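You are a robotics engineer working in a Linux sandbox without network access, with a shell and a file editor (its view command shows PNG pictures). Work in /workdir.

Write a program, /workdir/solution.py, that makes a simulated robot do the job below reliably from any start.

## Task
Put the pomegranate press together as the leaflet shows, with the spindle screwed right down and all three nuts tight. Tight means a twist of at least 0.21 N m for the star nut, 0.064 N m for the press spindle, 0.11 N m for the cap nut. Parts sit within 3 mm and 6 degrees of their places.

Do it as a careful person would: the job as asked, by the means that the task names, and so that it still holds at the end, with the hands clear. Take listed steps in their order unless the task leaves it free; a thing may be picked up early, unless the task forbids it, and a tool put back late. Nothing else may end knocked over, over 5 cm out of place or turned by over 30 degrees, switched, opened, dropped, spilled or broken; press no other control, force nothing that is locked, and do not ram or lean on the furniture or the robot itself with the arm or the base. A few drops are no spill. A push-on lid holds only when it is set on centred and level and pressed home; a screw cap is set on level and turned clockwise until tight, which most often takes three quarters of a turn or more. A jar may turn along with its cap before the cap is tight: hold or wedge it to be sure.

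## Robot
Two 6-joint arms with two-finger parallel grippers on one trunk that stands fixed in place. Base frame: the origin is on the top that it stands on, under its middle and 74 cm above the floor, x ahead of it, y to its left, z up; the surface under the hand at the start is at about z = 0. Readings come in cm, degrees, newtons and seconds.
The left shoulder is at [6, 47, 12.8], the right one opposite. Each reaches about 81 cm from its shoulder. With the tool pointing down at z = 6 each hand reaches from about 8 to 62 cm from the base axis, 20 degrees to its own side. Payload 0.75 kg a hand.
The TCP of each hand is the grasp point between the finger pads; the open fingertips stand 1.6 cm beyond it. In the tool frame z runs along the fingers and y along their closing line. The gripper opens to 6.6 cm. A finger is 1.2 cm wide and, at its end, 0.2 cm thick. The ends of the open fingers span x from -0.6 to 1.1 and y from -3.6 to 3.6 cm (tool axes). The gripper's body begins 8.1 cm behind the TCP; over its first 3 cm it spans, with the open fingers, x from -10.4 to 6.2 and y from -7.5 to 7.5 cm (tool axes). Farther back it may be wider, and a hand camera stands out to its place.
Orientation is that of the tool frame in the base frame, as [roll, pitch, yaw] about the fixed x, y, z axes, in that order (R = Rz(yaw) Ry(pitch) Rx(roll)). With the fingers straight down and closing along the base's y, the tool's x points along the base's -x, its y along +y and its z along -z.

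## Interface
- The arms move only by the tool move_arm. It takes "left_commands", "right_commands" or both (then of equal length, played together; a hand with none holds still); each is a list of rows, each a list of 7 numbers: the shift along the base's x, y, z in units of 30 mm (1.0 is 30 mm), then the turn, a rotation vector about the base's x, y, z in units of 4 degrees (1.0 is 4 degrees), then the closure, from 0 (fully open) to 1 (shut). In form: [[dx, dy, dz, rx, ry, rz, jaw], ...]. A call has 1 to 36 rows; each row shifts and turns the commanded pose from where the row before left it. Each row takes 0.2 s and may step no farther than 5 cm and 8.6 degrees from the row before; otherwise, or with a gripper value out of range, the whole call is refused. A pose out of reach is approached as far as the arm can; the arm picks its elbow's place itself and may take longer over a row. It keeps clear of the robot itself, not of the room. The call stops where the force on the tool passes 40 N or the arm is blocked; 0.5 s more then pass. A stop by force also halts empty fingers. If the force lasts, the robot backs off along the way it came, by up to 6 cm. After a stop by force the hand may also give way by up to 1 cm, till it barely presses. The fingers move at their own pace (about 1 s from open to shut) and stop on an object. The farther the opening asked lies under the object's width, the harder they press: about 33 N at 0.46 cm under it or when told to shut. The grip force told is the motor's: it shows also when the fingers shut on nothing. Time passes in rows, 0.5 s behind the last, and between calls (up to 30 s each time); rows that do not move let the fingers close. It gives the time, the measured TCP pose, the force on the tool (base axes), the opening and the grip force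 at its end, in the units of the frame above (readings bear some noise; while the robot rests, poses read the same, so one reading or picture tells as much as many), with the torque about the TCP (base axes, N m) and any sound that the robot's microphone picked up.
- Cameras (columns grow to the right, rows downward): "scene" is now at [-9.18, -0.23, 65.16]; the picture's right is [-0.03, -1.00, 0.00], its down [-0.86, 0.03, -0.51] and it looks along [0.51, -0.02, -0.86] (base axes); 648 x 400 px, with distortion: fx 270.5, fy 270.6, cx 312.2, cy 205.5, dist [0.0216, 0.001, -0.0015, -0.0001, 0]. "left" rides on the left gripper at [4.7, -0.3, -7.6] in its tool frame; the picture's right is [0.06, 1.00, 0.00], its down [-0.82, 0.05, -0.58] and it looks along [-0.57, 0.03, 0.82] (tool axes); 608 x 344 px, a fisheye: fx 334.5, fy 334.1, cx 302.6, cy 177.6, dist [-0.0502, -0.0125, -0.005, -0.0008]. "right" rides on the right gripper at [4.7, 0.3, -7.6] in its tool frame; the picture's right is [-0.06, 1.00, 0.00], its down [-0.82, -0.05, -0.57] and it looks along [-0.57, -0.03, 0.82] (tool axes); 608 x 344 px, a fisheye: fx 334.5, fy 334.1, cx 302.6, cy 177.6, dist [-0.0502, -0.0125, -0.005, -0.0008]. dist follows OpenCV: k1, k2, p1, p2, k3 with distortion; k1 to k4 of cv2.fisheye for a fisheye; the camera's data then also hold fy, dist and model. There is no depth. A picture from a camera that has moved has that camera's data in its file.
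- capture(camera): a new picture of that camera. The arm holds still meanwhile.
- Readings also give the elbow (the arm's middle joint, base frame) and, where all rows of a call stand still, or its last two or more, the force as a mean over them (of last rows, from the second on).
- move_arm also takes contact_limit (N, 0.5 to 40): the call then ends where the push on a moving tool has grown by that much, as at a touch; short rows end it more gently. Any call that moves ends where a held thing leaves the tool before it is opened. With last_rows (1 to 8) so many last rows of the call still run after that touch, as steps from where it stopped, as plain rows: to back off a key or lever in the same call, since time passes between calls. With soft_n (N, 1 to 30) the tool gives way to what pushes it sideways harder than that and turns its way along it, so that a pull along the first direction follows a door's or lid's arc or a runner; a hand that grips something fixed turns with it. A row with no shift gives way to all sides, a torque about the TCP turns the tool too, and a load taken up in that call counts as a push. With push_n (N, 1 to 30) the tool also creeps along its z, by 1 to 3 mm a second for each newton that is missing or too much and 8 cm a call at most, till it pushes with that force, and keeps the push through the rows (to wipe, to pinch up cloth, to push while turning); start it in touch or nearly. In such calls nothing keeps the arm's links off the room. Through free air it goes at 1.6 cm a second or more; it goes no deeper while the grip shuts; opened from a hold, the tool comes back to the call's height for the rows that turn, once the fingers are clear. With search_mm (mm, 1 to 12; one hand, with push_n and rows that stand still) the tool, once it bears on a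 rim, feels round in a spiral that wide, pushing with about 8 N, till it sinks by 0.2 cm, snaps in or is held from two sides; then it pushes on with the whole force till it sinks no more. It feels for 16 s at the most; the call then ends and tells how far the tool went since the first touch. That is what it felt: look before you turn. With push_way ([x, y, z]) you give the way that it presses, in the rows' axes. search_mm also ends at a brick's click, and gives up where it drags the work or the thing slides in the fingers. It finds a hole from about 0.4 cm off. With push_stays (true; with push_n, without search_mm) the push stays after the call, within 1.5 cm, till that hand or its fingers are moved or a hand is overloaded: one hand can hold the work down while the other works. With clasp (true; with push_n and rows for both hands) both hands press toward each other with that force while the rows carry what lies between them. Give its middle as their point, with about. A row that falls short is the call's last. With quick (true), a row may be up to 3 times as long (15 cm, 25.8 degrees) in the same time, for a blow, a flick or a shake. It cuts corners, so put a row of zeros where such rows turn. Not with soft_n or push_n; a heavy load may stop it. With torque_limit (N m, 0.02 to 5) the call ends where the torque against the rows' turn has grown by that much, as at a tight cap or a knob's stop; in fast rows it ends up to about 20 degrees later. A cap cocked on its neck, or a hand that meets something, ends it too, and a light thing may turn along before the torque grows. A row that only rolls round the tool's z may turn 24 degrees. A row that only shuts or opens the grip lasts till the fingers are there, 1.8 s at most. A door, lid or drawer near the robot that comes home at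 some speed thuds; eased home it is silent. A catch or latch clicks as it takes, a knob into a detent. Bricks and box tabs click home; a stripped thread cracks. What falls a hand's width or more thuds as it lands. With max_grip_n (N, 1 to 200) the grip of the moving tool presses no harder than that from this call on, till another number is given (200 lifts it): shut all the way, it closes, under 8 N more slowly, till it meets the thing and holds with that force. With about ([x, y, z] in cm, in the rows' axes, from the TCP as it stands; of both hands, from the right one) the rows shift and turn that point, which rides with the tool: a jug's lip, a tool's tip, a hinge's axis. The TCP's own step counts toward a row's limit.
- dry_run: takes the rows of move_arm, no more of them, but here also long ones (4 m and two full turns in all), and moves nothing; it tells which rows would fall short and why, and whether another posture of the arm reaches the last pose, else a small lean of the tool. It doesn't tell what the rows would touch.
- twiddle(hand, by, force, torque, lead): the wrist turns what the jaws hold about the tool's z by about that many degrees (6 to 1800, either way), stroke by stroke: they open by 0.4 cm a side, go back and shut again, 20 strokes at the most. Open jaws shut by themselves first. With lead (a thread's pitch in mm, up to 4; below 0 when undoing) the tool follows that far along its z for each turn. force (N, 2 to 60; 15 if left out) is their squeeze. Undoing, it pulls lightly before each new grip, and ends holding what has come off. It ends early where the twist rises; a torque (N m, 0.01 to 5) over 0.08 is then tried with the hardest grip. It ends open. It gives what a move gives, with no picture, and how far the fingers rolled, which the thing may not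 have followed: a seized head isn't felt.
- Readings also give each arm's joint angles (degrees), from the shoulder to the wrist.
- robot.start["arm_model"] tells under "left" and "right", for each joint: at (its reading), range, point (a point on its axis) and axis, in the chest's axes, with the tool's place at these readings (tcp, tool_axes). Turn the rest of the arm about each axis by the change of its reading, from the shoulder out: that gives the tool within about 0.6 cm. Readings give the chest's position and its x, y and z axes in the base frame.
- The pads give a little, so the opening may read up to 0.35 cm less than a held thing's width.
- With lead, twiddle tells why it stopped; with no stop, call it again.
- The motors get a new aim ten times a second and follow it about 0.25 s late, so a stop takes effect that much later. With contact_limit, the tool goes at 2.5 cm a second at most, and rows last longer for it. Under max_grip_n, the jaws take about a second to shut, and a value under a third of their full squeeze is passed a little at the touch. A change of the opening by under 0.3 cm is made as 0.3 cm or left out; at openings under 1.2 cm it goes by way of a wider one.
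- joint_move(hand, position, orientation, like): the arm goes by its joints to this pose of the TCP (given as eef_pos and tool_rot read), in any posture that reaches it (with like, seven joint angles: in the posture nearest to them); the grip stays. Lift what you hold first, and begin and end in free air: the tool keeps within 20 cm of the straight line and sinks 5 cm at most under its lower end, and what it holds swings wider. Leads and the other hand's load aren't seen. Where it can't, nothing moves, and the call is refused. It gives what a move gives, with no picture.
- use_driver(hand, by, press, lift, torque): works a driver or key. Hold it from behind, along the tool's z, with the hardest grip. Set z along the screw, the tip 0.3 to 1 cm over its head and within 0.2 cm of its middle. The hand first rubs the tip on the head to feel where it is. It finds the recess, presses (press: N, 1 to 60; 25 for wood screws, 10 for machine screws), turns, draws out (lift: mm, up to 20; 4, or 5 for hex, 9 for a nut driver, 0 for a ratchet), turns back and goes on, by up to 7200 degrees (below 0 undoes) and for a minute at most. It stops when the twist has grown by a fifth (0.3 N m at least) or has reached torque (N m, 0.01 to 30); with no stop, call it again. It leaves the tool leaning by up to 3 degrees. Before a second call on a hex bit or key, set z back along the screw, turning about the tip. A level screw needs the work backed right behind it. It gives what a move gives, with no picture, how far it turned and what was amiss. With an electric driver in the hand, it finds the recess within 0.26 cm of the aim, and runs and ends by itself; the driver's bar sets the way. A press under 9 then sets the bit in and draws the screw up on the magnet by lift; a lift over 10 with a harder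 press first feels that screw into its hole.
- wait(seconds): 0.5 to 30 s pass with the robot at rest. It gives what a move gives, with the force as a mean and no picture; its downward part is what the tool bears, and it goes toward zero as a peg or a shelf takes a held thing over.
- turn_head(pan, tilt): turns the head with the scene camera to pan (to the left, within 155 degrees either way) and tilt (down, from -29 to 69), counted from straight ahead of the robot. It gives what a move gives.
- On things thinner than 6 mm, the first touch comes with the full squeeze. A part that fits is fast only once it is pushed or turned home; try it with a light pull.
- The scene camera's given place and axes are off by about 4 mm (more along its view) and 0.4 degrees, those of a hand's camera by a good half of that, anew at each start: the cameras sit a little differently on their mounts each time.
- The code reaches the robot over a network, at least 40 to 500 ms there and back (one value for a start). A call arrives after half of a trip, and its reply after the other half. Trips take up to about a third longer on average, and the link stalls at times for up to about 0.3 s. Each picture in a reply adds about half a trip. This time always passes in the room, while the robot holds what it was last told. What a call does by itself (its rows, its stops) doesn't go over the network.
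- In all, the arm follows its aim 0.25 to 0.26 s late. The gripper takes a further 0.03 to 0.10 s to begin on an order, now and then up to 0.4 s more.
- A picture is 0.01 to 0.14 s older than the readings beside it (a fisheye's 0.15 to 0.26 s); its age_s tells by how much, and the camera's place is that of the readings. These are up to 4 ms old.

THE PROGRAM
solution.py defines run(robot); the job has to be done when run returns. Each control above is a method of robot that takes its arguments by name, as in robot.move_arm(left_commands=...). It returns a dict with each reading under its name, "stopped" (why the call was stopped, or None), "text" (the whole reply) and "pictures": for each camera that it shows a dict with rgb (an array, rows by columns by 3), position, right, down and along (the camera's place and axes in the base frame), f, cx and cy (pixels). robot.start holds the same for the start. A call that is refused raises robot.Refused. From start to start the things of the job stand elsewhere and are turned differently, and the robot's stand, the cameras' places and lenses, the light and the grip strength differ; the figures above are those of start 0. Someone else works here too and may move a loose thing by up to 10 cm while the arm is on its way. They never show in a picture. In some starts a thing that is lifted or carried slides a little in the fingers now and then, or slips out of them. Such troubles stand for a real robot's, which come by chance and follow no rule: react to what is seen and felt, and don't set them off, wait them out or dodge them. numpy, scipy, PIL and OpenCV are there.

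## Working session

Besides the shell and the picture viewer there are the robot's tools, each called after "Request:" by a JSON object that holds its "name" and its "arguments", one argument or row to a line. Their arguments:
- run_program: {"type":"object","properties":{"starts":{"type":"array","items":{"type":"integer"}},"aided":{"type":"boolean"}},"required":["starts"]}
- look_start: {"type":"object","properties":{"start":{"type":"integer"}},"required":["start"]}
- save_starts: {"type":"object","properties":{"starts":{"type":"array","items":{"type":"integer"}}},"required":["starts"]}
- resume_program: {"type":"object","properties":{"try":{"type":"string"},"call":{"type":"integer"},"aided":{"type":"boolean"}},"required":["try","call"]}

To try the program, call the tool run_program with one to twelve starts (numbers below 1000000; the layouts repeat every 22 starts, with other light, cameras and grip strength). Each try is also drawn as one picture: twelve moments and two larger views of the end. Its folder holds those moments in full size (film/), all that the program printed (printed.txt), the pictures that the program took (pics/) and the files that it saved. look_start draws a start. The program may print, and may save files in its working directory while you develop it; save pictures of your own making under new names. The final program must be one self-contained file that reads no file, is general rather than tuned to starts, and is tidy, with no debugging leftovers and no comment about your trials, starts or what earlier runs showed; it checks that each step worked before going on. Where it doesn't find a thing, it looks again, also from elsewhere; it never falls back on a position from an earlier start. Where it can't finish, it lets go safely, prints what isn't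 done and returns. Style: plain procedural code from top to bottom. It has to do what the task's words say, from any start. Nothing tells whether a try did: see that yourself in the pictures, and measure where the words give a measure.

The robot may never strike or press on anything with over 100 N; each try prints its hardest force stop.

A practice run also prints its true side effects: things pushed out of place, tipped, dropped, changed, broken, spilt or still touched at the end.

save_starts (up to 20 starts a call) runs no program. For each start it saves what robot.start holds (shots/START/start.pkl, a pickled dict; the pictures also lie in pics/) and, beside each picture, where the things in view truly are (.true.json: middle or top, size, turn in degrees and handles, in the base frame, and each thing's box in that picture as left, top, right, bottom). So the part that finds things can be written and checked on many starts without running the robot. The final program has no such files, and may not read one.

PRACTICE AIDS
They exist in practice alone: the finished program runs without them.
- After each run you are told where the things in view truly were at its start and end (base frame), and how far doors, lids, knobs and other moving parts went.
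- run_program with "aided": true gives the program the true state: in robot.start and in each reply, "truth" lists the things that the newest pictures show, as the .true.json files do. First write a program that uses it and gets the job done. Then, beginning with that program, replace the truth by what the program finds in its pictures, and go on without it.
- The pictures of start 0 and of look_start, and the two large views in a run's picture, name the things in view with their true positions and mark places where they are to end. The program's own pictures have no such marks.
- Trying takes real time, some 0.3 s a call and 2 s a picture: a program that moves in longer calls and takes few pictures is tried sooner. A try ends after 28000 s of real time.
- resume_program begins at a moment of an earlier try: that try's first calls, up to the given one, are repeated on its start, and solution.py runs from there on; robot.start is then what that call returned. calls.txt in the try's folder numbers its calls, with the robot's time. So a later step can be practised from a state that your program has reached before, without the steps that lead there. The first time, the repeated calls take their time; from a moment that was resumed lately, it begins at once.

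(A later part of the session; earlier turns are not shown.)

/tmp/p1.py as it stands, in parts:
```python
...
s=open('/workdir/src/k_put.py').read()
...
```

Request:
{"name": "run_program", "arguments": {
  "starts": [132,133,134,135,136,137,138,139,140,141,142,144],
  "aided": true
}}

```text
start 132: the program ran to its end; ended at 2637 s after 1111 calls; force stops 0; side effects: none; picture: runs/030_start132/film.png
truly, at the start (base frame, cm): press base middle [27.1, -10.0, 9.5], turned -90.0 degrees; juice cup middle [42.8, -11.2, 2.0], turned 121.0 degrees; seed catcher middle [11.7, -17.1, 1.0], turned 45.0 degrees; juice pan middle [37.4, 13.6, 0.8], turned 110.0 degrees; drain disc middle [12.8, -6.9, 0.6], turned -10.0 degrees; press basket middle [17.8, 7.4, 2.8], turned 115.0 degrees; press plunger middle [20.3, 29.2, 2.9], turned 85.0 degrees; spacer tube middle [41.5, -24.5, 5.3], turned -90.0 degrees; spacer tube middle [41.5, -29.5, 5.3], turned -90.0 degrees; crossbar middle [44.0, -52.0, 0.9], turned -2.0 degrees; washer middle [41.5, -40.3, 1.7], turned -90.0 degrees; washer middle [41.5, -44.9, 1.7], turned -90.0 degrees; hand grip middle [21.9, -46.6, 0.6], turned -102.0 degrees; star nut middle [40.6, -18.2, 0.9], turned 133.0 degrees; star nut middle [35.2, -32.5, 0.9], turned 90.0 degrees; press spindle middle [45.8, -38.2, 1.3], turned 1.0 degrees
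truly, at the end (base frame, cm): press base middle [27.1, -10.0, 9.5], turned -90.0 degrees; juice cup middle [22.1, -10.0, 3.4], turned 91.0 degrees; seed catcher middle [22.2, -10.1, 4.7], turned 47.0 degrees; juice pan middle [28.9, -10.1, 7.0], turned -90.0 degrees; press basket middle [30.5, -10.3, 9.4], turned 111.0 degrees; press plunger middle [30.4, -10.2, 10.7], turned 128.0 degrees; spacer tube middle [30.5, -3.2, 11.2], turned 67.0 degrees; spacer tube middle [30.4, -16.9, 11.2], turned -17.0 degrees; crossbar middle [30.4, -10.1, 16.7], turned 90.0 degrees; hand grip middle [30.4, -10.1, 20.4], turned -11.0 degrees; star nut middle [30.5, -3.2, 18.6], turned -6.0 degrees; star nut middle [30.4, -16.8, 18.6], turned 62.0 degrees; cap nut middle [30.4, -10.1, 21.9], turned 19.0 degrees; tasting pick middle [40.3, 53.4, 4.3], turned -90.0 degrees; tasting pick middle [40.3, 48.9, 4.3], turned -90.0 degrees; sauce pot middle [31.9, 51.5, 1.9], turned -90.0 degrees
['== cap call 1110 shot 208 t=2628.9'] ['Trouble: the catcher is not where it was seen.', 'Trouble: the spindle does not go into its place.', 'Trouble: the hand does not get to the grip.', 'The press is put together.']

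start 133: the program ran to its end; ended at 2231 s after 1022 calls; force stops 0; side effects: none; picture: runs/030_start133/film.png
truly, at the start (base frame, cm): press base middle [33.1, -11.0, 9.5], turned 97.0 degrees; juice cup middle [8.8, -8.4, 2.0], turned 61.0 degrees; seed catcher middle [20.0, -30.6, 1.0], turned 98.0 degrees; juice pan middle [36.4, 10.0, 0.8], turned 77.0 degrees; drain disc middle [15.7, 22.7, 0.6], turned -62.0 degrees; press basket middle [23.3, 6.8, 2.8], turned -89.0 degrees; press plunger middle [12.9, 3.0, 2.9], turned -100.0 degrees; spacer tube middle [44.8, -27.4, 5.3], turned -85.0 degrees; spacer tube middle [45.2, -32.4, 5.3], turned -85.0 degrees; crossbar middle [29.5, -34.8, 0.9], turned -84.0 degrees; washer middle [46.1, -43.2, 1.7], turned -85.0 degrees; washer middle [46.5, -47.8, 1.7], turned -85.0 degrees; hand grip middle [11.0, -20.4, 0.6], turned 119.0 degrees; star nut middle [37.5, -27.2, 0.9], turned 98.0 degrees; star nut middle [35.3, -33.5, 0.9], turned 95.0 degrees; press spindle middle [50.5, -45.6, 1.4], turned 2.0 degrees
truly, at the end (base frame, cm): press base middle [33.1, -10.9, 9.5], turned 97.0 degrees; juice cup middle [38.1, -10.4, 3.4], turned -82.0 degrees; seed catcher middle [38.1, -10.3, 4.7], turned -91.0 degrees; juice pan middle [31.4, -11.1, 7.0], turned 97.0 degrees; drain disc middle [29.8, -11.2, 7.2], turned 121.0 degrees; press basket middle [29.9, -11.1, 9.4], turned 84.0 degrees; press plunger middle [29.9, -11.2, 10.7], turned -31.0 degrees; spacer tube middle [30.6, -18.1, 11.2], turned 38.0 degrees; spacer tube middle [28.9, -4.5, 11.2], turned -121.0 degrees; crossbar middle [29.8, -11.4, 16.7], turned -82.0 degrees; hand grip middle [29.7, -11.4, 20.4], turned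 158.0 degrees; star nut middle [30.6, -18.1, 18.6], turned -157.0 degrees; star nut middle [28.9, -4.6, 18.6], turned -123.0 degrees; press spindle middle [29.8, -11.4, 17.9], turned 157.0 degrees; cap nut middle [29.8, -11.4, 21.9], turned 96.0 degrees; tasting pick middle [40.3, 53.4, 4.3], turned -90.0 degrees
['== cap call 1021 shot 177 t=2223.0'] ['The press is put together.']

start 134: the program ran to its end; ended at 2373 s after 1013 calls; force stops 0; side effects: none; picture: runs/030_start134/film.png
truly, at the start (base frame, cm): press base middle [23.4, -28.4, 9.5], turned -125.0 degrees; juice cup middle [21.9, -52.0, 2.0], turned -32.0 degrees; seed catcher middle [2.4, -61.2, 1.0], turned 163.0 degrees; juice pan middle [35.4, 5.2, 0.8], turned 84.0 degrees; drain disc middle [20.9, -10.5, 0.6], turned 21.0 degrees; press basket middle [10.1, -6.5, 2.8], turned 51.0 degrees; press plunger middle [14.6, 4.5, 2.9], turned -51.0 degrees; spacer tube middle [41.5, -44.5, 5.3], turned -90.0 degrees; spacer tube middle [41.5, -49.5, 5.3], turned -90.0 degrees; crossbar middle [30.1, -51.3, 0.9], turned -92.0 degrees; washer middle [41.5, -60.3, 1.7], turned -90.0 degrees; washer middle [41.5, -64.9, 1.7], turned -90.0 degrees; hand grip middle [4.1, -32.1, 0.6], turned -118.0 degrees; star nut middle [39.2, -34.5, 0.9], turned 61.0 degrees; star nut middle [35.2, -52.5, 0.9], turned 90.0 degrees; press spindle middle [49.2, -46.9, 1.3], turned -19.0 degrees
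truly, at the end (base frame, cm): press base middle [23.4, -28.4, 9.5], turned -125.0 degrees; juice cup middle [19.3, -25.5, 3.4], turned 40.0 degrees; seed catcher middle [19.3, -25.5, 4.7], turned -7.0 degrees; juice pan middle [24.9, -29.5, 7.0], turned -125.0 degrees; drain disc middle [26.3, -30.4, 7.2], turned 106.0 degrees; press basket middle [26.3, -30.5, 9.4], turned 93.0 degrees; press plunger middle [26.3, -30.4, 10.7], turned -26.0 degrees; spacer tube middle [30.0, -24.7, 11.2], turned 26.0 degrees; spacer tube middle [22.3, -35.9, 11.2], turned -92.0 degrees; crossbar middle [26.2, -30.4, 16.7], turned 55.0 degrees; washer middle [22.3, -35.9, 17.6], turned -58.0 degrees; hand grip middle [26.1, -30.4, 20.4], turned -3.0 degrees; star nut middle [22.3, -35.9, 18.6], turned -46.0 degrees; star nut middle [30.0, -24.7, 18.6], turned 103.0 degrees; press spindle middle [26.2, -30.4, 17.9], turned -97.0 degrees; cap nut middle [26.2, -30.4, 21.9], turned 84.0 degrees
['== cap call 1012 shot 180 t=2365.6'] ['Trouble: the place of the spindle is not seen as it should be.', 'Trouble: the cap is not where it was seen.', 'The press is put together.']

start 135: the program ran to its end; ended at 3101 s after 1163 calls; force stops 0; side effects: none; picture: runs/030_start135/film.png
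truly, at the start (base frame, cm): press base middle [32.1, -15.0, 9.5], turned -90.0 degrees; juice cup middle [47.1, -20.8, 2.0], turned -147.0 degrees; seed catcher middle [24.6, -37.8, 1.0], turned -90.0 degrees; juice pan middle [33.6, 6.2, 0.8], turned 86.0 degrees; drain disc middle [17.7, 4.6, 0.6], turned -17.0 degrees; press basket middle [16.6, -13.3, 2.8], turned -27.0 degrees; press plunger middle [40.4, 25.7, 2.9], turned 99.0 degrees; spacer tube middle [46.5, -29.5, 5.3], turned -90.0 degrees; spacer tube middle [46.5, -34.5, 5.3], turned -90.0 degrees; crossbar middle [18.2, -29.8, 0.9], turned -91.0 degrees; washer middle [46.4, -45.3, 1.7], turned -90.0 degrees; washer middle [46.4, -49.9, 1.7], turned -90.0 degrees; hand grip middle [23.2, -48.6, 0.6], turned -63.0 degrees; star nut middle [33.3, -31.9, 0.9], turned 43.0 degrees; star nut middle [32.7, -39.3, 0.9], turned 1.0 degrees; press spindle middle [63.5, -28.9, 1.3], turned 54.0 degrees
truly, at the end (base frame, cm): press base middle [32.0, -15.0, 9.5], turned -89.0 degrees; juice cup middle [27.0, -15.0, 3.4], turned -13.0 degrees; seed catcher middle [26.9, -15.1, 4.7], turned -72.0 degrees; juice pan middle [33.9, -14.9, 7.0], turned -89.0 degrees; press basket middle [35.6, -14.8, 9.4], turned 31.0 degrees; press plunger middle [35.6, -14.7, 10.7], turned -123.0 degrees; spacer tube middle [35.4, -8.1, 11.2], turned 68.0 degrees; spacer tube middle [35.5, -21.8, 11.2], turned 46.0 degrees; crossbar middle [35.3, -15.0, 16.7], turned -90.0 degrees; hand grip middle [23.2, -48.6, 0.6], turned -63.0 degrees; star nut middle [35.5, -21.8, 18.6], turned 137.0 degrees; star nut middle [35.3, -8.2, 18.6], turned 125.0 degrees; press spindle middle [63.1, -30.5, 1.3], turned -178.0 degrees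; cap nut middle [40.2, -45.7, 0.9], turned -130.0 degrees; peg holder middle [46.3, -39.6, 1.5], turned -89.0 degrees; glazed scallop middle [27.4, 47.2, 1.4], turned 90.0 degrees
['== star 2 call 726 shot 146 t=1727.5'] ['Trouble: the disc is not where it was seen.', 'Trouble: the spindle slipped out of the fingers.', 'Trouble: the spindle is not to be found.', 'Trouble: the spindle is not to be found.', 'Trouble: the spindle is not to be found.', 'Trouble: the spindle is not to be found.', 'Trouble: the spindle is not to be found.', 'Trouble: the spindle is not to be found.']

start 136: the program ran to its end; ended at 2573 s after 1118 calls; force stops 0; side effects: none; picture: runs/030_start136/film.png
truly, at the start (base frame, cm): press base middle [32.6, -15.2, 9.5], turned -92.0 degrees; juice cup middle [46.7, -14.4, 2.0], turned 2.0 degrees; seed catcher middle [24.6, -48.4, 1.0], turned -151.0 degrees; juice pan middle [43.1, 9.3, 0.8], turned -92.0 degrees; drain disc middle [22.9, 1.6, 0.6], turned 164.0 degrees; press basket middle [17.1, -11.4, 2.8], turned 79.0 degrees; press plunger middle [18.7, 19.1, 2.9], turned -30.0 degrees; spacer tube middle [46.5, -29.5, 5.3], turned -90.0 degrees; spacer tube middle [46.5, -34.5, 5.3], turned -90.0 degrees; crossbar middle [34.0, -39.2, 0.9], turned -95.0 degrees; washer middle [46.4, -45.3, 1.7], turned -90.0 degrees; washer middle [46.4, -49.9, 1.7], turned -90.0 degrees; hand grip middle [22.9, -37.0, 0.6], turned 144.0 degrees; star nut middle [39.8, -30.4, 0.9], turned 88.0 degrees; star nut middle [39.9, -36.3, 0.9], turned 97.0 degrees; press spindle middle [56.6, -45.1, 1.3], turned -55.0 degrees
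truly, at the end (base frame, cm): press base middle [32.6, -15.3, 9.5], turned -93.0 degrees; juice cup middle [27.5, -15.0, 3.4], turned -125.0 degrees; seed catcher middle [27.4, -15.1, 4.7], turned 122.0 degrees; juice pan middle [34.3, -15.4, 7.0], turned -93.0 degrees; drain disc middle [35.8, -15.5, 7.2], turned -5.0 degrees; press basket middle [35.7, -15.5, 9.4], turned 6.0 degrees; press plunger middle [35.7, -15.5, 10.7], turned -78.0 degrees; spacer tube middle [36.3, -8.6, 11.2], turned -71.0 degrees; spacer tube middle [35.7, -22.2, 11.2], turned -62.0 degrees; crossbar middle [35.9, -15.5, 16.7], turned -93.0 degrees; hand grip middle [35.9, -15.5, 20.4], turned 150.0 degrees; star nut middle [36.3, -8.6, 18.6], turned -111.0 degrees; star nut middle [35.6, -22.2, 18.6], turned -90.0 degrees; press spindle middle [35.9, -15.5, 17.9], turned 149.0 degrees; cap nut middle [35.9, -15.5, 21.9], turned 110.0 degrees; glazed scallop middle [27.4, 47.2, 1.4], turned 90.0 degrees
['== cap call 1117 shot 200 t=2565.1'] ['Trouble: the bar does not go into its place.', 'The press is put together.']

start 137: the program ran to its end; ended at 2619 s after 1132 calls; force stops 0; side effects: none; picture: runs/030_start137/film.png
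truly, at the start (base frame, cm): press base middle [32.3, -15.6, 9.5], turned 8.0 degrees; juice cup middle [12.0, -28.1, 2.0], turned -65.0 degrees; seed catcher middle [33.6, -52.2, 1.0], turned 165.0 degrees; juice pan middle [42.4, 5.0, 0.8], turned -100.0 degrees; drain disc middle [23.9, 9.7, 0.6], turned 6.0 degrees; press basket middle [28.2, -0.4, 2.8], turned 2.0 degrees; press plunger middle [10.0, -0.2, 2.9], turned -65.0 degrees; spacer tube middle [61.6, -23.1, 5.3], turned -110.0 degrees; spacer tube middle [59.8, -27.8, 5.3], turned -110.0 degrees; crossbar middle [30.6, -36.8, 0.9], turned -87.0 degrees; hand grip middle [21.4, -43.4, 0.6], turned -119.0 degrees; star nut middle [46.6, -29.8, 0.9], turned 105.0 degrees; star nut middle [37.5, -30.4, 0.9], turned 103.0 degrees; press spindle middle [53.0, -31.6, 1.3], turned 144.0 degrees; cap nut middle [40.7, -48.8, 0.9], turned -170.0 degrees; tasting pick middle [45.3, 48.4, 4.3], turned -90.0 degrees
truly, at the end (base frame, cm): press base middle [32.3, -15.6, 9.5], turned 8.0 degrees; juice cup middle [33.0, -20.6, 3.4], turned 170.0 degrees; seed catcher middle [32.9, -20.6, 4.7], turned 0.0 degrees; juice pan middle [32.1, -13.7, 7.0], turned 8.0 degrees; drain disc middle [31.8, -12.2, 7.2], turned -31.0 degrees; press basket middle [31.8, -12.2, 9.4], turned -79.0 degrees; press plunger middle [31.8, -12.3, 10.7], turned -165.0 degrees; spacer tube middle [25.1, -13.1, 11.2], turned -150.0 degrees; spacer tube middle [38.6, -11.3, 11.2], turned -90.0 degrees; crossbar middle [31.9, -12.3, 16.7], turned -172.0 degrees; hand grip middle [31.9, -12.3, 20.4], turned 100.0 degrees; star nut middle [38.6, -11.3, 18.6], turned 115.0 degrees; star nut middle [25.1, -13.1, 18.6], turned -19.0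 degrees; cap nut middle [31.9, -12.3, 21.9], turned 130.0 degrees; glazed scallop middle [27.4, 47.2, 1.4], turned 90.0 degrees; tasting pick middle [45.3, 48.4, 4.3], turned -90.0 degrees
['== cap call 1131 shot 203 t=2610.7'] ['Trouble: the place of the tube 1 is not seen as it should be.', 'The press is put together.']

start 138: the program ran to its end; ended at 2147 s after 979 calls; force stops 0; side effects: none; picture: runs/030_start138/film.png
truly, at the start (base frame, cm): press base middle [32.1, -20.0, 9.5], turned -90.0 degrees; juice cup middle [24.4, -37.1, 2.0], turned 60.0 degrees; seed catcher middle [64.5, -45.3, 1.0], turned -70.0 degrees; juice pan middle [35.7, 12.5, 0.8], turned 73.0 degrees; drain disc middle [16.8, 0.9, 0.6], turned -154.0 degrees; press basket middle [30.1, -4.4, 2.8], turned -16.0 degrees; press plunger middle [40.6, -4.4, 2.9], turned -19.0 degrees; spacer tube middle [46.5, -34.5, 5.3], turned -90.0 degrees; spacer tube middle [46.5, -39.5, 5.3], turned -90.0 degrees; crossbar middle [14.4, -22.6, 0.9], turned 97.0 degrees; washer middle [46.4, -50.3, 1.7], turned -90.0 degrees; washer middle [46.4, -54.9, 1.7], turned -90.0 degrees; hand grip middle [37.2, -50.9, 0.6], turned 94.0 degrees; star nut middle [39.1, -36.0, 0.9], turned 102.0 degrees; star nut middle [32.8, -44.2, 0.9], turned 109.0 degrees; press spindle middle [54.9, -39.5, 1.3], turned -81.0 degrees
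truly, at the end (base frame, cm): press base middle [32.0, -20.0, 9.5], turned -90.0 degrees; juice cup middle [27.1, -20.0, 3.4], turned -45.0 degrees; seed catcher middle [27.2, -20.0, 4.7], turned 8.0 degrees; juice pan middle [34.0, -20.0, 7.0], turned -90.0 degrees; drain disc middle [35.5, -19.9, 7.2], turned 155.0 degrees; press basket middle [35.6, -19.8, 9.4], turned -61.0 degrees; press plunger middle [35.6, -19.8, 10.7], turned -35.0 degrees; spacer tube middle [35.5, -13.2, 11.2], turned 88.0 degrees; spacer tube middle [35.5, -26.8, 11.2], turned 48.0 degrees; crossbar middle [35.5, -20.0, 16.7], turned -90.0 degrees; washer middle [35.5, -26.8, 17.7], turned 127.0 degrees; hand grip middle [35.5, -20.0, 20.4], turned 111.0 degrees; star nut middle [35.4, -26.8, 18.7], turned 0.0 degrees; star nut middle [35.5, -13.2, 18.6], turned 140.0 degrees; press spindle middle [35.5, -20.0, 17.9], turned 112.0 degrees; cap nut middle [35.5, -20.0, 21.9], turned -91.0 degrees
['== cap call 978 shot 187 t=2140.1'] ['Trouble: the cup is not where it was seen.', 'The press is put together.']

start 139: the program ran to its end; ended at 2181 s after 1027 calls; force stops 0; side effects: none; picture: runs/030_start139/film.png
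truly, at the start (base frame, cm): press base middle [37.0, -16.0, 9.5], turned -96.0 degrees; juice cup middle [17.8, -18.9, 2.0], turned 110.0 degrees; seed catcher middle [55.4, -50.4, 1.0], turned 155.0 degrees; juice pan middle [36.5, 6.9, 0.8], turned -83.0 degrees; drain disc middle [32.3, 25.3, 0.6], turned -68.0 degrees; press basket middle [14.0, -2.9, 2.8], turned -93.0 degrees; press plunger middle [23.1, 14.9, 2.9], turned 174.0 degrees; spacer tube middle [46.5, -29.5, 5.3], turned -90.0 degrees; spacer tube middle [46.5, -34.5, 5.3], turned -90.0 degrees; crossbar middle [27.7, -40.8, 0.9], turned -104.0 degrees; washer middle [46.5, -45.3, 1.7], turned -90.0 degrees; washer middle [46.5, -49.9, 1.7], turned -90.0 degrees; hand grip middle [7.5, -33.2, 0.6], turned 90.0 degrees; star nut middle [51.3, -21.3, 0.9], turned 78.0 degrees; star nut middle [37.5, -40.9, 0.9], turned 110.0 degrees; press spindle middle [55.7, -35.4, 1.3], turned -59.0 degrees
truly, at the end (base frame, cm): press base middle [36.9, -16.1, 9.5], turned -96.0 degrees; juice cup middle [31.9, -15.5, 3.4], turned 55.0 degrees; seed catcher middle [31.8, -15.5, 4.7], turned 159.0 degrees; juice pan middle [38.7, -16.2, 7.0], turned -96.0 degrees; drain disc middle [40.3, -16.4, 7.2], turned -136.0 degrees; press basket middle [40.2, -16.4, 9.4], turned 37.0 degrees; press plunger middle [40.3, -16.4, 10.7], turned -84.0 degrees; spacer tube middle [40.9, -9.6, 11.2], turned 77.0 degrees; spacer tube middle [39.6, -23.2, 11.2], turned -73.0 degrees; crossbar middle [40.4, -16.4, 16.7], turned 84.0 degrees; washer middle [39.6, -23.2, 17.6], turned -21.0 degrees; hand grip middle [40.4, -16.5, 20.4], turned 162.0 degrees; star nut middle [39.6, -23.2, 18.6], turned -25.0 degrees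; star nut middle [41.0, -9.6, 18.6], turned -62.0 degrees; press spindle middle [40.4, -16.4, 17.9], turned 166.0 degrees; cap nut middle [40.4, -16.5, 21.9], turned -32.0 degrees
['== cap call 1026 shot 188 t=2173.7'] ['Trouble: the catcher is not on its seat.', 'The press is put together.']

start 140: the program ran to its end; ended at 2230 s after 986 calls; force stops 0; side effects: none; picture: runs/030_start140/film.png
truly, at the start (base frame, cm): press base middle [26.2, -10.0, 9.5], turned -89.0 degrees; juice cup middle [12.4, -20.8, 2.0], turned 44.0 degrees; seed catcher middle [55.9, -21.1, 1.0], turned -95.0 degrees; juice pan middle [31.7, 10.6, 0.8], turned -76.0 degrees; drain disc middle [15.4, 16.6, 0.6], turned 142.0 degrees; press basket middle [35.0, 27.5, 2.8], turned -143.0 degrees; press plunger middle [24.7, 26.1, 2.9], turned 103.0 degrees; spacer tube middle [41.5, -24.5, 5.3], turned -90.0 degrees; spacer tube middle [41.5, -29.5, 5.3], turned -90.0 degrees; crossbar middle [29.5, -31.5, 0.9], turned -90.0 degrees; washer middle [41.5, -40.3, 1.7], turned -90.0 degrees; washer middle [41.5, -44.9, 1.7], turned -90.0 degrees; hand grip middle [50.8, -42.2, 0.6], turned 27.0 degrees; star nut middle [40.4, -13.4, 0.9], turned 106.0 degrees; star nut middle [24.0, -23.1, 0.9], turned -62.0 degrees; press spindle middle [49.9, -35.1, 1.3], turned -173.0 degrees
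truly, at the end (base frame, cm): press base middle [26.2, -10.1, 9.5], turned -89.0 degrees; juice cup middle [21.1, -10.2, 3.4], turned 87.0 degrees; seed catcher middle [21.1, -10.1, 4.7], turned -98.0 degrees; juice pan middle [28.0, -10.1, 7.0], turned -89.0 degrees; press basket middle [29.4, -10.1, 9.4], turned -51.0 degrees; press plunger middle [29.5, -10.0, 10.7], turned 119.0 degrees; spacer tube middle [29.5, -3.2, 11.2], turned 69.0 degrees; spacer tube middle [29.8, -16.8, 11.2], turned -60.0 degrees; crossbar middle [29.5, -10.1, 16.7], turned -89.0 degrees; hand grip middle [29.5, -10.1, 20.4], turned 170.0 degrees; star nut middle [29.7, -16.8, 18.6], turned 19.0 degrees; star nut middle [29.5, -3.2, 18.6], turned -52.0 degrees; cap nut middle [29.5, -10.1, 21.9], turned 69.0 degrees; tasting pick middle [40.3, 53.4, 4.3], turned -90.0 degrees; tasting pick middle [40.3, 48.9, 4.3], turned -90.0 degrees; sauce pot middle [31.9, 51.5, 1.9], turned -90.0 degrees
['== cap call 985 shot 173 t=2221.3'] ['The press is put together.']

start 141: the program ran to its end; ended at 2235 s after 881 calls; force stops 0; side effects: none; picture: runs/030_start141/film.png
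truly, at the start (base frame, cm): press base middle [32.8, -13.4, 9.5], turned -98.0 degrees; juice cup middle [51.1, -22.0, 2.0], turned -1.0 degrees; seed catcher middle [16.5, -26.9, 1.0], turned -78.0 degrees; juice pan middle [36.3, 9.2, 0.8], turned 5.0 degrees; drain disc middle [22.6, 2.0, 0.6], turned -3.0 degrees; press basket middle [17.3, 17.6, 2.8], turned -143.0 degrees; press plunger middle [14.5, -9.7, 2.9], turned -85.0 degrees; spacer tube middle [48.0, -31.0, 5.3], turned -90.0 degrees; spacer tube middle [48.0, -36.0, 5.3], turned -90.0 degrees; crossbar middle [29.1, -44.2, 0.9], turned 53.0 degrees; washer middle [48.1, -46.8, 1.7], turned -90.0 degrees; washer middle [48.1, -51.4, 1.7], turned -90.0 degrees; hand grip middle [6.3, -25.0, 0.6], turned 102.0 degrees; star nut middle [38.0, -28.5, 0.9], turned 69.0 degrees; star nut middle [39.6, -38.2, 0.9], turned 32.0 degrees; press spindle middle [50.7, -41.0, 2.1], turned -94.0 degrees
truly, at the end (base frame, cm): press base middle [32.8, -13.4, 9.5], turned -98.0 degrees; juice cup middle [27.9, -12.7, 3.4], turned 22.0 degrees; seed catcher middle [27.9, -12.7, 4.7], turned -23.0 degrees; juice pan middle [34.7, -13.6, 7.0], turned -98.0 degrees; press basket middle [36.3, -13.7, 9.4], turned -43.0 degrees; press plunger middle [36.2, -13.8, 10.7], turned 57.0 degrees; spacer tube middle [37.1, -7.1, 11.2], turned -90.0 degrees; spacer tube middle [35.3, -20.5, 11.2], turned -16.0 degrees; crossbar middle [36.2, -13.8, 16.7], turned 82.0 degrees; washer middle [36.6, 15.1, 0.1], turned -117.0 degrees; washer middle [48.1, -51.5, 1.7], turned -88.0 degrees; hand grip middle [6.3, -25.0, 0.6], turned 102.0 degrees; star nut middle [38.0, -28.5, 0.9], turned 69.0 degrees; star nut middle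 [39.6, -38.2, 0.9], turned 32.0 degrees; press spindle middle [50.3, -41.0, 2.1], turned -169.0 degrees; cap nut middle [29.5, -55.3, 0.9], turned 35.0 degrees
['== bar call 385 shot 88 t=824.2'] ['Trouble: the disc is not where it was seen.', 'Trouble: the washer 1 is not on its seat.', 'Trouble: the washer 1 is not to be found.', 'Trouble: the washer 1 is not to be found.', 'Trouble: the washer 1 is not to be found.', 'Trouble: the washer 1 is not where it was seen.', 'Trouble: the washer 1 is not to be found.', 'Trouble: the washer 1 is not to be found.']

start 142: the program ran to its end; ended at 2449 s after 1039 calls; force stops 0; side effects: none; picture: runs/030_start142/film.png
truly, at the start (base frame, cm): press base middle [21.0, -9.5, 9.5], turned -67.0 degrees; juice cup middle [25.4, -40.5, 2.0], turned 153.0 degrees; seed catcher middle [19.5, -27.7, 1.0], turned 82.0 degrees; juice pan middle [43.4, 17.3, 0.8], turned -92.0 degrees; drain disc middle [21.0, 20.0, 0.6], turned 6.0 degrees; press basket middle [38.9, -2.3, 2.8], turned 124.0 degrees; press plunger middle [29.5, 12.2, 2.9], turned 54.0 degrees; spacer tube middle [46.5, -29.5, 5.3], turned -90.0 degrees; spacer tube middle [46.5, -34.5, 5.3], turned -90.0 degrees; crossbar middle [58.8, -40.0, 0.9], turned -75.0 degrees; washer middle [46.5, -45.3, 1.7], turned -90.0 degrees; hand grip middle [38.1, -28.3, 0.6], turned -166.0 degrees; star nut middle [40.0, -14.7, 0.9], turned -98.0 degrees; star nut middle [38.5, -35.7, 0.9], turned 113.0 degrees; press spindle middle [46.5, -40.0, 4.9], turned -90.0 degrees; cap nut middle [31.0, -46.9, 0.9], turned 119.0 degrees
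truly, at the end (base frame, cm): press base middle [21.0, -9.5, 9.5], turned -67.0 degrees; juice cup middle [16.5, -11.4, 3.4], turned 100.0 degrees; seed catcher middle [16.6, -11.4, 4.7], turned -85.0 degrees; juice pan middle [22.8, -8.7, 7.0], turned -67.0 degrees; drain disc middle [24.3, -8.1, 7.2], turned 41.0 degrees; press basket middle [24.3, -8.1, 9.4], turned 6.0 degrees; press plunger middle [24.3, -8.2, 10.7], turned 50.0 degrees; spacer tube middle [21.4, -1.9, 11.2], turned -15.0 degrees; spacer tube middle [26.8, -14.5, 11.2], turned -30.0 degrees; crossbar middle [24.2, -8.2, 16.7], turned 113.0 degrees; hand grip middle [24.2, -8.2, 20.4], turned -90.0 degrees; star nut middle [21.5, -1.9, 18.6], turned -51.0 degrees; star nut middle [26.8, -14.4, 18.6], turned -154.0 degrees; cap nut middle [24.2, -8.2, 21.9], turned -110.0 degrees; glazed scallop middle [27.4, 47.2, 1.4], turned 90.0 degrees; oil cruet middle [21.0, -66.0, 3.8], turned -90.0 degrees
['== cap call 1038 shot 186 t=2440.6'] ['Trouble: the disc slipped out of the fingers.', 'Trouble: the grip does not go over the square.', 'The press is put together.']

start 144: the program ran to its end; ended at 2495 s after 1076 calls; force stops 0; side effects: none; picture: runs/030_start144/film.png
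truly, at the start (base frame, cm): press base middle [35.9, -8.5, 9.5], turned -85.0 degrees; juice cup middle [58.2, -19.0, 2.0], turned -173.0 degrees; seed catcher middle [13.0, -18.2, 1.0], turned 0.0 degrees; juice pan middle [37.0, 11.5, 0.8], turned -88.0 degrees; drain disc middle [16.5, -8.1, 0.6], turned 33.0 degrees; press basket middle [23.4, 11.3, 2.8], turned 51.0 degrees; press plunger middle [6.5, 13.4, 2.9], turned -10.0 degrees; spacer tube middle [41.9, -25.1, 5.3], turned -89.0 degrees; spacer tube middle [42.0, -30.1, 5.3], turned -89.0 degrees; crossbar middle [28.8, -34.1, 0.9], turned -101.0 degrees; washer middle [42.1, -40.9, 1.7], turned -89.0 degrees; washer middle [42.2, -45.5, 1.7], turned -89.0 degrees; hand grip middle [18.9, -39.5, 0.6], turned 97.0 degrees; star nut middle [35.6, -23.3, 0.9], turned 94.0 degrees; star nut middle [35.6, -36.0, 0.9], turned 97.0 degrees; press spindle middle [44.6, -34.9, 2.1], turned 152.0 degrees
truly, at the end (base frame, cm): press base middle [32.9, -10.8, 9.5], turned -63.0 degrees; juice cup middle [28.5, -13.0, 3.4], turned -149.0 degrees; seed catcher middle [28.6, -13.0, 4.7], turned -153.0 degrees; juice pan middle [34.6, -9.9, 7.0], turned -63.0 degrees; drain disc middle [36.0, -9.1, 7.2], turned 11.0 degrees; press basket middle [36.1, -9.1, 9.4], turned 162.0 degrees; press plunger middle [36.1, -9.0, 10.7], turned 178.0 degrees; spacer tube middle [32.9, -3.1, 11.2], turned 64.0 degrees; spacer tube middle [39.0, -15.3, 11.2], turned 146.0 degrees; crossbar middle [36.0, -9.2, 16.7], turned 117.0 degrees; washer middle [32.9, -3.2, 17.6], turned -14.0 degrees; washer middle [39.0, -15.3, 17.6], turned -85.0 degrees; hand grip middle [36.0, -9.2, 20.4], turned 179.0 degrees; star nut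 middle [39.0, -15.3, 18.6], turned -147.0 degrees; star nut middle [32.9, -3.2, 18.6], turned -2.0 degrees; press spindle middle [36.0, -9.2, 17.9], turned 178.0 degrees
['== cap call 1075 shot 195 t=2487.4'] ['The press is put together.']
```

```bash
cd /workdir; cat lg.py; for s in 132 133 134 135 136 137 138 139 140 141 142 144; do echo "-- $s"; grep -E "^Trouble|^  \? |!!" runs/030_start$s/log.txt | head -7 | cut -c1-200; grep -E "tighten" runs/030_start$s/log.txt | awk '{printf "%s ", $2}'; echo; done
```

```text
import sys,glob,re
# lg.py RUN START FROM TO [drop-regex]
f=glob.glob(f'runs/{int(sys.argv[1]):03d}_start{sys.argv[2]}/log.txt')[0]; on=sys.argv[3]=='-'
drop=sys.argv[5] if len(sys.argv)>5 else r'survey|at grasp'
for l in open(f):
    if not on and re.search(sys.argv[3],l): on=True
    elif on and len(sys.argv)>4 and re.search(sys.argv[4],l): print(l[:100].rstrip()); break
    if on and not re.search(drop,l): print(re.sub(r' +',' ',l.rstrip()).replace('[ ','[').replace(' ]',']')[:170])
-- 132
Trouble: the catcher is not where it was seen.
  ? call 75 shot 20 t 184.0 est [ 12.24 -17.84  -0.01] [([8.2, -13.1, 0.0], 0)]
Trouble: the spindle does not go into its place.
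  ? call 826 shot 167 t 1953.6 est [ 31.04 -10.81  19.29] [([31.4, -10.5, 18.2], 18)]
Trouble: the hand does not get to the grip.
  ? call 955 shot 186 t 2252.2 est [ 22.   -46.85  -0.02] [([21.9, -46.6, 0.0], 0)]
0.31 0.35 0.17 0.33 
-- 133
0.37 0.31 0.17 0.22 
-- 134
Trouble: the place of the spindle is not seen as it should be.
  ? call 720 shot 140 t 1673.5 est [ 25.98 -30.3   19.18] [([26.6, -30.8, 19.5], 6)]
Trouble: the cap is not where it was seen.
  ? call 904 shot 168 t 2127.2 est [ 24.55 -61.88   0.09] [([31.4, -58.2, 0.0], 0)]
0.35 0.34 0.28 0.24 
-- 135
Trouble: the disc is not where it was seen.
  ? call 202 shot 49 t 477.4 est [18.34  4.5  -0.01] [([12.3, 3.9, 0.0], 0)]
  !! 743 move_arm stopped in row 16 (right hand): the held thing left the tool; the commanded pose is now the measured one ['heard: thud']
Trouble: the spindle slipped out of the fingers.
  ? call 743 shot 149 t 1768.6 est [ 58.41 -18.32   0.  ] [([60.2, -26.5, 1.3], 90)]
Trouble: the spindle is not to be found.
  ? call 812 shot 180 t 1981.9 est [ 64.19 -34.87   1.3 ] [([63.2, -34.6, 1.3], 90)]
0.34 0.35 
-- 136
Trouble: the bar does not go into its place.
  ? call 478 shot 111 t 1124.1 est [ 35.67 -15.72  22.02] [([36.0, -15.5, 19.2], 0)]
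0.41 0.06 0.34 0.18 0.24 
-- 137
Trouble: the place of the tube 1 is not seen as it should be.
  ? call 324 shot 78 t 760.2 est [ 24.42 -13.44  21.76] [([25.0, -13.6, 21.8], 2), ([59.8, -27.8, 0.8], 0)]
0.34 0.32 0.17 0.23 
-- 138
Trouble: the cup is not where it was seen.
  ? call 42 shot 13 t 120.3 est [ 24.03 -37.98  -0.01] [([32.5, -39.3, 0.0], 0)]
0.34 0.32 0.23 0.23 
-- 139
Trouble: the catcher is not on its seat.
  ? call 143 shot 39 t 329.2 est [ 40.89 -16.38   6.11] [([40.3, -16.5, 6.2], 0)]
0.33 0.34 0.17 0.3 
-- 140
0.31 0.33 0.2 0.23 
-- 141
Trouble: the disc is not where it was seen.
  ? call 152 shot 39 t 318.0 est [20.9   2.73  0.07] [([23.5, 8.6, 0.0], 0)]
  !! 413 move_arm None ['heard: thud']
Trouble: the washer 1 is not on its seat.
  ? call 420 shot 97 t 920.2 est [35.44 -6.22 17.32] [([36.6, 15.1, 0.0], 0), ([48.1, -51.5, 1.6], 0)]
Trouble: the washer 1 is not to be found.
  ? call 495 shot 127 t 1152.8 est [35.44 -6.22 17.32] [([36.6, 15.1, 0.0], 0), ([48.1, -51.5, 1.6], 0)]

-- 142
  !! 223 move_arm stopped in row 11 (right hand): the held thing left the tool; the commanded pose is now the measured one ['heard: thud']
Trouble: the disc slipped out of the fingers.
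  ? call 223 shot 55 t 511.2 est [13.11  4.99  0.  ] [([13.2, 4.8, 0.0], 0)]
Trouble: the grip does not go over the square.
  ? call 899 shot 167 t 2140.1 est [23.91 -8.28 20.86] [([24.3, -8.0, 22.5], 0)]
0.4 0.32 0.18 0.21 
-- 144
0.33 0.06 0.34 0.21 0.22 
```

```bash
cd /workdir && cat > q11.py <<'EOF'
import sys,glob,re
run=int(sys.argv[1])
S='cup catcher pan disc basket plunger tube_1 tube_2 bar washer_1 washer_2 star_1 star_2 spindle grip cap'.replace('_','\0').split(); S=[s.replace('\0',' ') for s in S]
print('     ',' '.join(f'{s[:5]+s[-1]*(" " in s):>7}' for s in S))
for d in sorted(glob.glob(f'runs/{run:03d}_*')):
    n=0; t0=0; out={}
    for l in open(d+'/log.txt'):
        if l.startswith('  line up'): n+=1
        m=re.match(r'== (.*) call \d+ shot \d+ t=(.*)',l)
        if m: out[m[1]]=f'{n}/{float(m[2])-t0:.0f}'; t0=float(m[2]); n=0
    print(f"{d.split('start')[1]:>5}",' '.join(f'{out.get(s,""):>7}' for s in S))
EOF
python q11.py 30
```

```text
          cup   catch     pan    disc   baske   plung  tube 1  tube 2     bar  washe1  washe2  star 1  star 2   spind    grip     cap
  132    1/72    1/83   1/210    1/63    1/57   1/139    1/83    1/82    1/76    1/65   4/111   1/225   1/217   9/640   1/186   1/214
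  133    1/80    1/63   1/200   1/131    1/70    1/69    2/92    1/96   5/185    1/53    1/62   1/218   1/214   1/204   1/142   1/227
  134    1/70    1/88   2/128    1/76    1/64    1/73    1/84    1/76    1/81   3/104    1/58   1/226   1/223   7/474   1/146   1/260
  135    2/98    1/70   3/161   1/111    1/72   1/182   1/102    1/82   2/109    3/98    1/60   1/230   1/227                        
  136    1/62    1/69   1/205    1/82    1/71    1/94    1/84    1/83  10/418   4/119    1/52   1/236   1/289   1/243   1/133   1/218
  137    1/69    1/71   2/265    1/68    1/63    1/73   2/158    1/98   6/224    1/61   6/162   1/225   1/220   1/275   2/213   1/250
  138    1/76    1/61   1/200    1/50    1/54    1/70   4/137    1/72   2/105    2/67   8/169   1/211   3/226   1/221   1/105   1/208
  139    1/51   1/130    1/84   1/175    1/64    1/74    1/83    1/75    1/73    1/49    2/65   1/207   1/199   1/219   1/138   1/201
  140    1/66    1/63   1/110   1/194   1/125   1/132    1/86    1/77   2/108   4/115    1/57   1/215   1/210   1/226   1/112   1/218
  141    1/63    1/57    1/85    1/98    1/81    1/64    1/71    1/75   3/130                                                        
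  142    1/61    1/50   1/197   1/196    1/58    1/85    1/72    1/72    1/80   6/148    1/51   1/193   1/199   3/274   2/397   1/206
  144    1/61    1/60   1/212    1/65    1/80    1/85   1/141   2/104   6/219    1/53    1/57   1/233   1/303   1/263   2/163   4/286
```

```bash
cd /workdir && python lg.py 30 136 '== tube 2' '== bar' 'survey|at grasp|look|held|line up' | cut -c1-130; python lg.py 30 137 '== tube 2' '== bar' 'survey|at grasp|look|held|line up'| cut -c1-130;  python lg.py 30 144 '== tube 2' '== bar' 'survey|at grasp|look|held|line up'| cut -c1-130
```

```text
== tube 2 call 372 shot 83 t=858.2
 grasp 2.97
 gap 3.16 32.9
 est-true (mid) [-0.07 0.06 0.06] tilt 0.5 1.0 yaw 1.0
 down 2.58 0.13 3.3 [0.03 -0.09] [1.3, 1.5, 3.7]
 est-true (mid) [-0.01 0.07 0.07] tilt 0.3 0.0 yaw 0.9
 down 2.58 0.13 3.31 [0.02 0.07] [-1.6, -1.3, 4.0]
 est-true (mid) [-0.03 0.1 -0.02] tilt 0.4 0.0 yaw 1.0
 down 2.58 0.13 3.31 [-0.02 -0.04] [-2.3, -1.2, 8.0]
 est-true (mid) [-0.08 0.05 0.01] tilt 0.0 0.0 yaw 1.0
 down 2.58 0.13 2.71 [-0.03 0.07] [-1.1, -1.4, -2.8]
 threaded 0.53 [-0.76 -0.2] 2.6 | true [0.08 -0.04 18.5] tilt 3 yaw 179 base [36. -15.3 -92.]
 est-true (mid) [-0.12 0.05 0.02] tilt 0.2 0.0 yaw 1.3
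 down 2.58 0.13 3.31 [-0.03 0.11] [1.4, 2.0, 11.3]
 est-true (mid) [-0.09 0.12 0.02] tilt 0.5 0.0 yaw 0.7
 down 2.58 0.13 3.33 [-0.05 0.04] [0.2, -0.2, 7.6]
 est-true (mid) [-0.04 0.13 -0.03] tilt 0.4 0.0 yaw 1.1
 down 2.58 0.13 3.31 [-0.04 0.13] [-2.8, -2.7, 8.9]
 est-true (mid) [-0.04 0.12 0.04] tilt 0.3 0.0 yaw 1.1
 down 2.58 0.13 3.3 [-0.04 0.03] [2.2, 3.5, 15.3]
Trouble: the bar does not go into its place.
 ? call 478 shot 111 t 1124.1 est [35.67 -15.72 22.02] [([36.0, -15.5, 19.2], 0)]
 grasp 3.0
 gap 3.16 33.0
 est-true (mid) [-0.06 0.02 0.07] tilt 0.1 0.0 yaw -0.0
 down 2.58 0.13 2.92 [-0.11 -0.05] [-0.3, -1.1, -1.5]
 est-true (mid) [-0.02 0.09 0.13] tilt 1.0 1.0 yaw 0.3
 down 2.58 0.13 2.6 [-0.16 0.] [-2.5, -4.8, -3.4]
 threaded 0.59 [-0.57 -0.82] 1.6 | true [0.08 -0.08 18.2] tilt 1 yaw -0 base [36. -15.3 -92.]
 down 1.88 0 1.9 [-0.17 -0.09] [6.8, 5.5, 0.6]
 threaded 0.57 [-1.54 -1.33] 0.9 | true [-0.02 -0.08 17.5] tilt 1 yaw -0 base [36. -15.3 -92.]
 down 0.98 0.16 1.01 [-0.2 -0.07] [-3.2, -3.0, -3.3]
 down -0.3 0 0.15 [-0.19 -0.06] [6.5, 5.9, 4.1]
 seated 0.52@0.08 0.42@0.09 0.20@0.57 [-0.08 -0.01] | true [-0.02 -0.1 15.8] tilt 0 yaw -0 base [36. -15.3 -92.]
== bar call 540 shot 125 t=1276.4
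== tube 2 call 409 shot 92 t=979.7
 grasp 2.99
 gap 3.19 23.1
 est-true (mid) [-0.22 -0.11 -0.17] tilt 0.1 0.0 yaw 0.8
 down 2.58 0.13 3.04 [-0.09 -0.] [-1.7, -2.5, 5.2]
 est-true (mid) [-0.21 -0.17 -0.21] tilt 0.6 1.0 yaw -0.1
 down 2.58 0.13 3.05 [0.02 0.19] [-5.1, -5.3, -2.8]
 est-true (mid) [0.13 -0.08 -0.04] tilt 0.3 1.0 yaw 0.1
 down 2.58 0.13 2.81 [-0.01 0.1] [-3.8, -4.4, 0.5]
 threaded 0.55 [-0.99 -0.01] 4.3 | true [-0.01 0.07 18.5] tilt 4 yaw -179 base [31.8 -12.2 8.]
 est-true (mid) [-0.23 -0.15 -0.11] tilt 0.3 0.0 yaw 0.1
 down 2.58 0.13 2.88 [-0. 0.18] [-4.6, -3.5, -2.6]
 threaded 0.51 [-0.12 -0.66] 2.5 | true [-0.01 0.09 18.7] tilt 3 yaw 179 base [31.8 -12.2 8.]
 est-true (mid) [0.1 0.03 0.03] tilt 0.2 0.0 yaw 0.1
 down 2.58 0.13 3.25 [-0.03 0.05] [-2.9, -3.4, 3.8]
 est-true (mid) [0. -0.09 -0.02] tilt 0.2 0.0 yaw -0.2
 down 2.58 0.13 2.54 [-0.09 0.12] [-3.0, -3.7, -3.7]
 threaded 0.52 [-0.48 -0.95] 2.4 | true [0.06 -0.11 18.3] tilt 2 yaw 179 base [31.8 -12.2 8.]
 down 1.88 0 1.92 [-0.08 0.11] [4.5, 5.4, -1.3]
 threaded 0.52 [-1.27 -1.37] 0.4 | true [-0.04 -0.08 17.7] tilt 1 yaw 179 base [31.8 -12.2 8.]
 down 0.98 0.16 0.94 [-0.04 0.15] [-2.5, -3.1, -3.1]
 down -0.3 0 0.04 [0. 0.15] [5.2, 7.3, 1.7]
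 seated 0.54@0.02 0.43@0.03 0.20@0.67 [-0.11 -0.03] | true [-0.04 -0.06 15.8] tilt 0 yaw 179 base [31.8 -12.2 8.]
== bar call 501 shot 118 t=1204.2
== tube 2 call 387 shot 86 t=911.0
 grasp 2.98
 gap 3.17 32.9
 est-true (mid) [0.05 -0.15 0.08] tilt 0.4 0.0 yaw -0.1
 down 2.58 0.13 3.33 [-0.04 -0.06] [-5.6, -7.3, 0.7]
 est-true (mid) [0.03 -0.12 0.12] tilt 0.3 0.0 yaw -1.0
 down 2.58 0.13 3.35 [-0.09 -0.03] [2.0, 1.4, 11.4]
 est-true (mid) [0.1 -0.13 0.08] tilt 0.3 0.0 yaw -1.0
 down 2.58 0.13 3.36 [-0.08 -0.05] [-4.4, -5.0, 3.0]
 est-true (mid) [0.13 -0.17 0.09] tilt 0.3 0.0 yaw -1.0
 down 2.58 0.13 3.36 [-0.04 -0.14] [-1.1, -0.2, 4.8]
 est-true (mid) [0.07 -0.18 0.06] tilt 0.1 0.0 yaw 0.1
 down 2.58 0.13 3.32 [-0.07 0.02] [-6.6, -5.9, 0.5]
 est-true (mid) [0.06 -0.1 0.05] tilt 0.2 0.0 yaw -0.1
 down 2.58 0.13 2.69 [0.12 -0.07] [-4.8, -5.6, -3.7]
 threaded 0.59 [-0.61 -0.59] 1.1 | true [-0.05 0.12 18.3] tilt 1 yaw -180 base [35.9 -9.1 -62.]
 down 1.88 0 2.05 [0.11 -0.14] [7.2, 8.5, 2.7]
 threaded 0.58 [-1.22 -1.29] 0.4 | true [-0.18 0.09 17.7] tilt 0 yaw -180 base [35.9 -9.1 -62.]
 down 0.98 0.16 1.06 [0.16 -0.03] [-4.2, -5.2, -2.7]
 down -0.3 0 0.21 [0.1 -0.11] [5.5, 8.0, 3.0]
 seated 0.52@0.03 0.36@0.05 0.23@0.37 [-0. -0.07] | true [-0.09 0.05 15.8] tilt 0 yaw -180 base [35.9 -9.1 -62.]
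== bar call 473 shot 110 t=1129.8
```

```bash
cd /workdir && python lg.py 30 138 '== washer 1' '== washer 2' 'survey|at grasp|look|line up' | cut -c1-130; python lg.py 30 142 '== bar' '== washer 1' 'survey|at grasp|look|line up'| cut -c1-130;  python lg.py 30 141 '== bar' 'Trouble' 'survey|at grasp|look|line up'| cut -c1-130
```

```text
== washer 1 call 445 shot 110 t=1000.7
 grasp 1.99
 gap 1.4 33.0
 held 0.4 12 [0.03 -0.01 0.02 -0.03 0. -0.14]
 held 0.43 12 [0. -0. 0. -0.04 0. -0.11]
 est-true (mid) [0.02 0.04 -0.15] tilt 0.1 2.0 yaw
 down 0.8 0.13 1.29 [-0.1 -0.04] [-4.0, -2.2, 8.4]
 held 0.43 2 [-0.01 0.01 0. -0.02 0.02 0.07]
 held 0.4 2 [0. -0. 0. -0. -0. -0.07]
 est-true (mid) [0.01 0.05 -0.15] tilt 0.1 2.0 yaw
 down 0.8 0.13 1.34 [0.01 -0.03] [-4.7, -3.3, 7.7]
 held 0.43 2 [-0. 0. -0.01 -0.03 0. 0.05]
 held 0.4 2 [0.01 -0. -0. -0.04 -0.01 -0.08]
 est-true (mid) [0.12 -0.01 -0.32] tilt 0.2 2.0 yaw
 down 0.8 0.13 1.18 [0.06 -0.07] [-5.1, -2.6, 7.3]
 held 0.41 2 [-0. 0. -0. -0.03 0.01 0.07]
 held 0.43 2 [0. -0. 0. -0. 0. -0.06]
 est-true (mid) [0.17 0.04 -0.24] tilt 0.4 2.0 yaw
 down 0.8 0.13 1.25 [-0.11 0.02] [-2.7, -2.5, 7.5]
 held 0.35 24 [0.02 0.01 -0.01 -0.04 -0.02 0.21]
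 held 0.38 2 [-0.01 -0. 0.01 -0.05 0.01 -0.09]
 est-true (mid) [0.2 -0.05 -0.3] tilt 0.3 5.0 yaw
 down 0.8 0.13 1.21 [0.11 -0.06] [-4.8, -1.7, 5.9]
 held 0.36 2 [0.01 0. -0.01 -0.05 -0.01 0.02]
 held 0.37 2 [-0. -0. 0. -0. 0. -0.05]
 est-true (mid) [0.1 0.02 -0.18] tilt 0.3 4.0 yaw
 down 0.8 0.13 1.26 [-0.09 0.01] [-1.8, -0.5, 10.2]
 held 0.38 2 [-0.01 -0.01 0. -0.06 0.01 -0.28]
 held 0.37 2 [-0. 0. 0.01 -0.05 0.01 0.01]
 est-true (mid) [0.15 0.01 -0.2] tilt 0.2 5.0 yaw
 down 0.8 0.13 1.49 [-0.06 -0.05] [-4.8, -2.4, 9.3]
 held 0.37 2 [0. 0. -0. -0.05 -0. -0.01]
 held 0.38 2 [-0.01 -0. 0.01 -0.06 0.01 -0.07]
 est-true (mid) [0.02 -0.03 -0.23] tilt 0.2 4.0 yaw
 down 0.8 0.13 0.75 [0.03 0.14] [-5.7, -5.4, 1.8]
 down 0.3 0 0.24 [0.02 0.14] [2.3, 1.2, 2.7]
 seated 0.46@0.03 0.46@0.10 0.36@0.20 [0.02 0.02] | true [6.8 -0. 17.6] tilt 1 yaw -142 base [35.5 -20. -90.]
== washer 2 call 522 shot 130 t=1169.3
== bar call 431 shot 98 t=972.6
 grasp 1.45
 gap 1.38 32.9
 held 0.33 12 [-0.1 0.01 -0.2 0.01 0.09 2.68]
 held 0.32 12 [-0.02 -0.01 0.07 0. 0.12 0.29]
 est-true (mid) [0.07 -0.17 0.13] tilt 0.5 1.0 yaw
 down 0.8 0.13 1.56 [0.09 -0.1] [-1.0, -3.0, 9.0]
 held 0.38 2 [-0.03 0.01 0.04 0.06 0.09 1.95]
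 held 0.36 2 [-0.03 0. 0.05 0.03 0.11 -2.23]
 est-true (mid) [0.06 -0.18 0.05] tilt 0.9 1.0 yaw
 down 0.8 0.13 1.52 [0.08 -0.1] [-0.1, -2.6, 7.7]
 held 0.41 2 [-0. -0. 0. 0. 0.01 -0.1]
 held 0.41 2 [-0.01 -0.01 0.03 0.01 0.07 -0.58]
 est-true (mid) [-0.03 -0.09 0.08] tilt 0.3 0.0 yaw
 down 0.8 0.13 1.51 [0.11 -0.1] [-1.4, -5.3, 4.9]
 held 0.4 2 [-0.01 -0. 0.02 0.01 0.05 -0.69]
 held 0.44 2 [-0. -0. 0.01 0.01 0.01 -0.59]
 est-true (mid) [-0.09 -0.11 -0.02] tilt 0.1 0.0 yaw
 down 0.8 0.13 1.46 [0.1 -0.09] [-0.8, -3.3, 3.9]
 held 0.42 2 [-0.01 0. 0.01 -0. 0.02 0.21]
 held 0.45 2 [-0.01 -0. 0.01 0. 0.01 -0.53]
 est-true (mid) [0. -0.08 0.06] tilt 0.1 0.0 yaw
 down 0.8 0.13 1.44 [0.16 -0.14] [-1.1, -2.5, 4.2]
 held 0.42 2 [-0. -0. 0.01 -0. 0.01 0.16]
 held 0.41 2 [-0.01 -0.01 0.01 0. 0.03 0.44]
 est-true (mid) [0. -0.08 -0.03] tilt 0.3 0.0 yaw
 down 0.8 0.13 0.99 [0.02 -0.09] [0.0, -2.4, 1.4]
 down 0.3 0 0.56 [0.06 -0.07] [3.2, 9.2, 3.3]
 seated 0.40@0.01 0.40@0.06 0.11@0.73 [0.03 -0.07] | true [-6.8 0.03 17.6] tilt 0 yaw -112 base [24.1 -8.2 -67.]
== washer 1 call 500 shot 114 t=1120.6
== bar call 385 shot 88 t=824.2
 grasp 1.98
 gap 1.5 20.4
 held 0.45 12 [0.01 -0.01 -0.02 0.01 -0.02 -0.3]
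 held 0.39 12 [0.01 0. -0.02 0.03 -0.02 0.]
 est-true (mid) [0.1 0. -0.07] tilt 0.3 1.0 yaw
 down 0.8 0.13 0.93 [0.19 0.07] [3.5, 5.4, 14.6]
 down 0.3 0 0.92 [0.19 0.06] [6.0, 8.8, 5.8]
 down 0.3 0.22 0.77 [0.19 0.05] [-5.8, -7.9, 1.2]
 down 0.3 0.33 0.66 [0.17 0.08] [-5.7, -7.3, 3.5]
 !! 413 move_arm None ['heard: thud']
 seated 0.11@0.05 0.12@0.29 0.09@1.35 [0.05 0.08]
 seated 0.14@0.65 0.16@0.80 0.13@0.96 [-0.04 -0.02]
 seated 0.18@-0.07 0.17@0.56 0.13@1.12 [-0.02 0.04]
 seated 0.11@0.04 0.16@0.82 0.12@1.13 [0.03 0.03] | true [-28.75 -3.6 0.] tilt 0 yaw -19 base [36.2 -13.9 -98.]
Trouble: the washer 1 is not on its seat.
```

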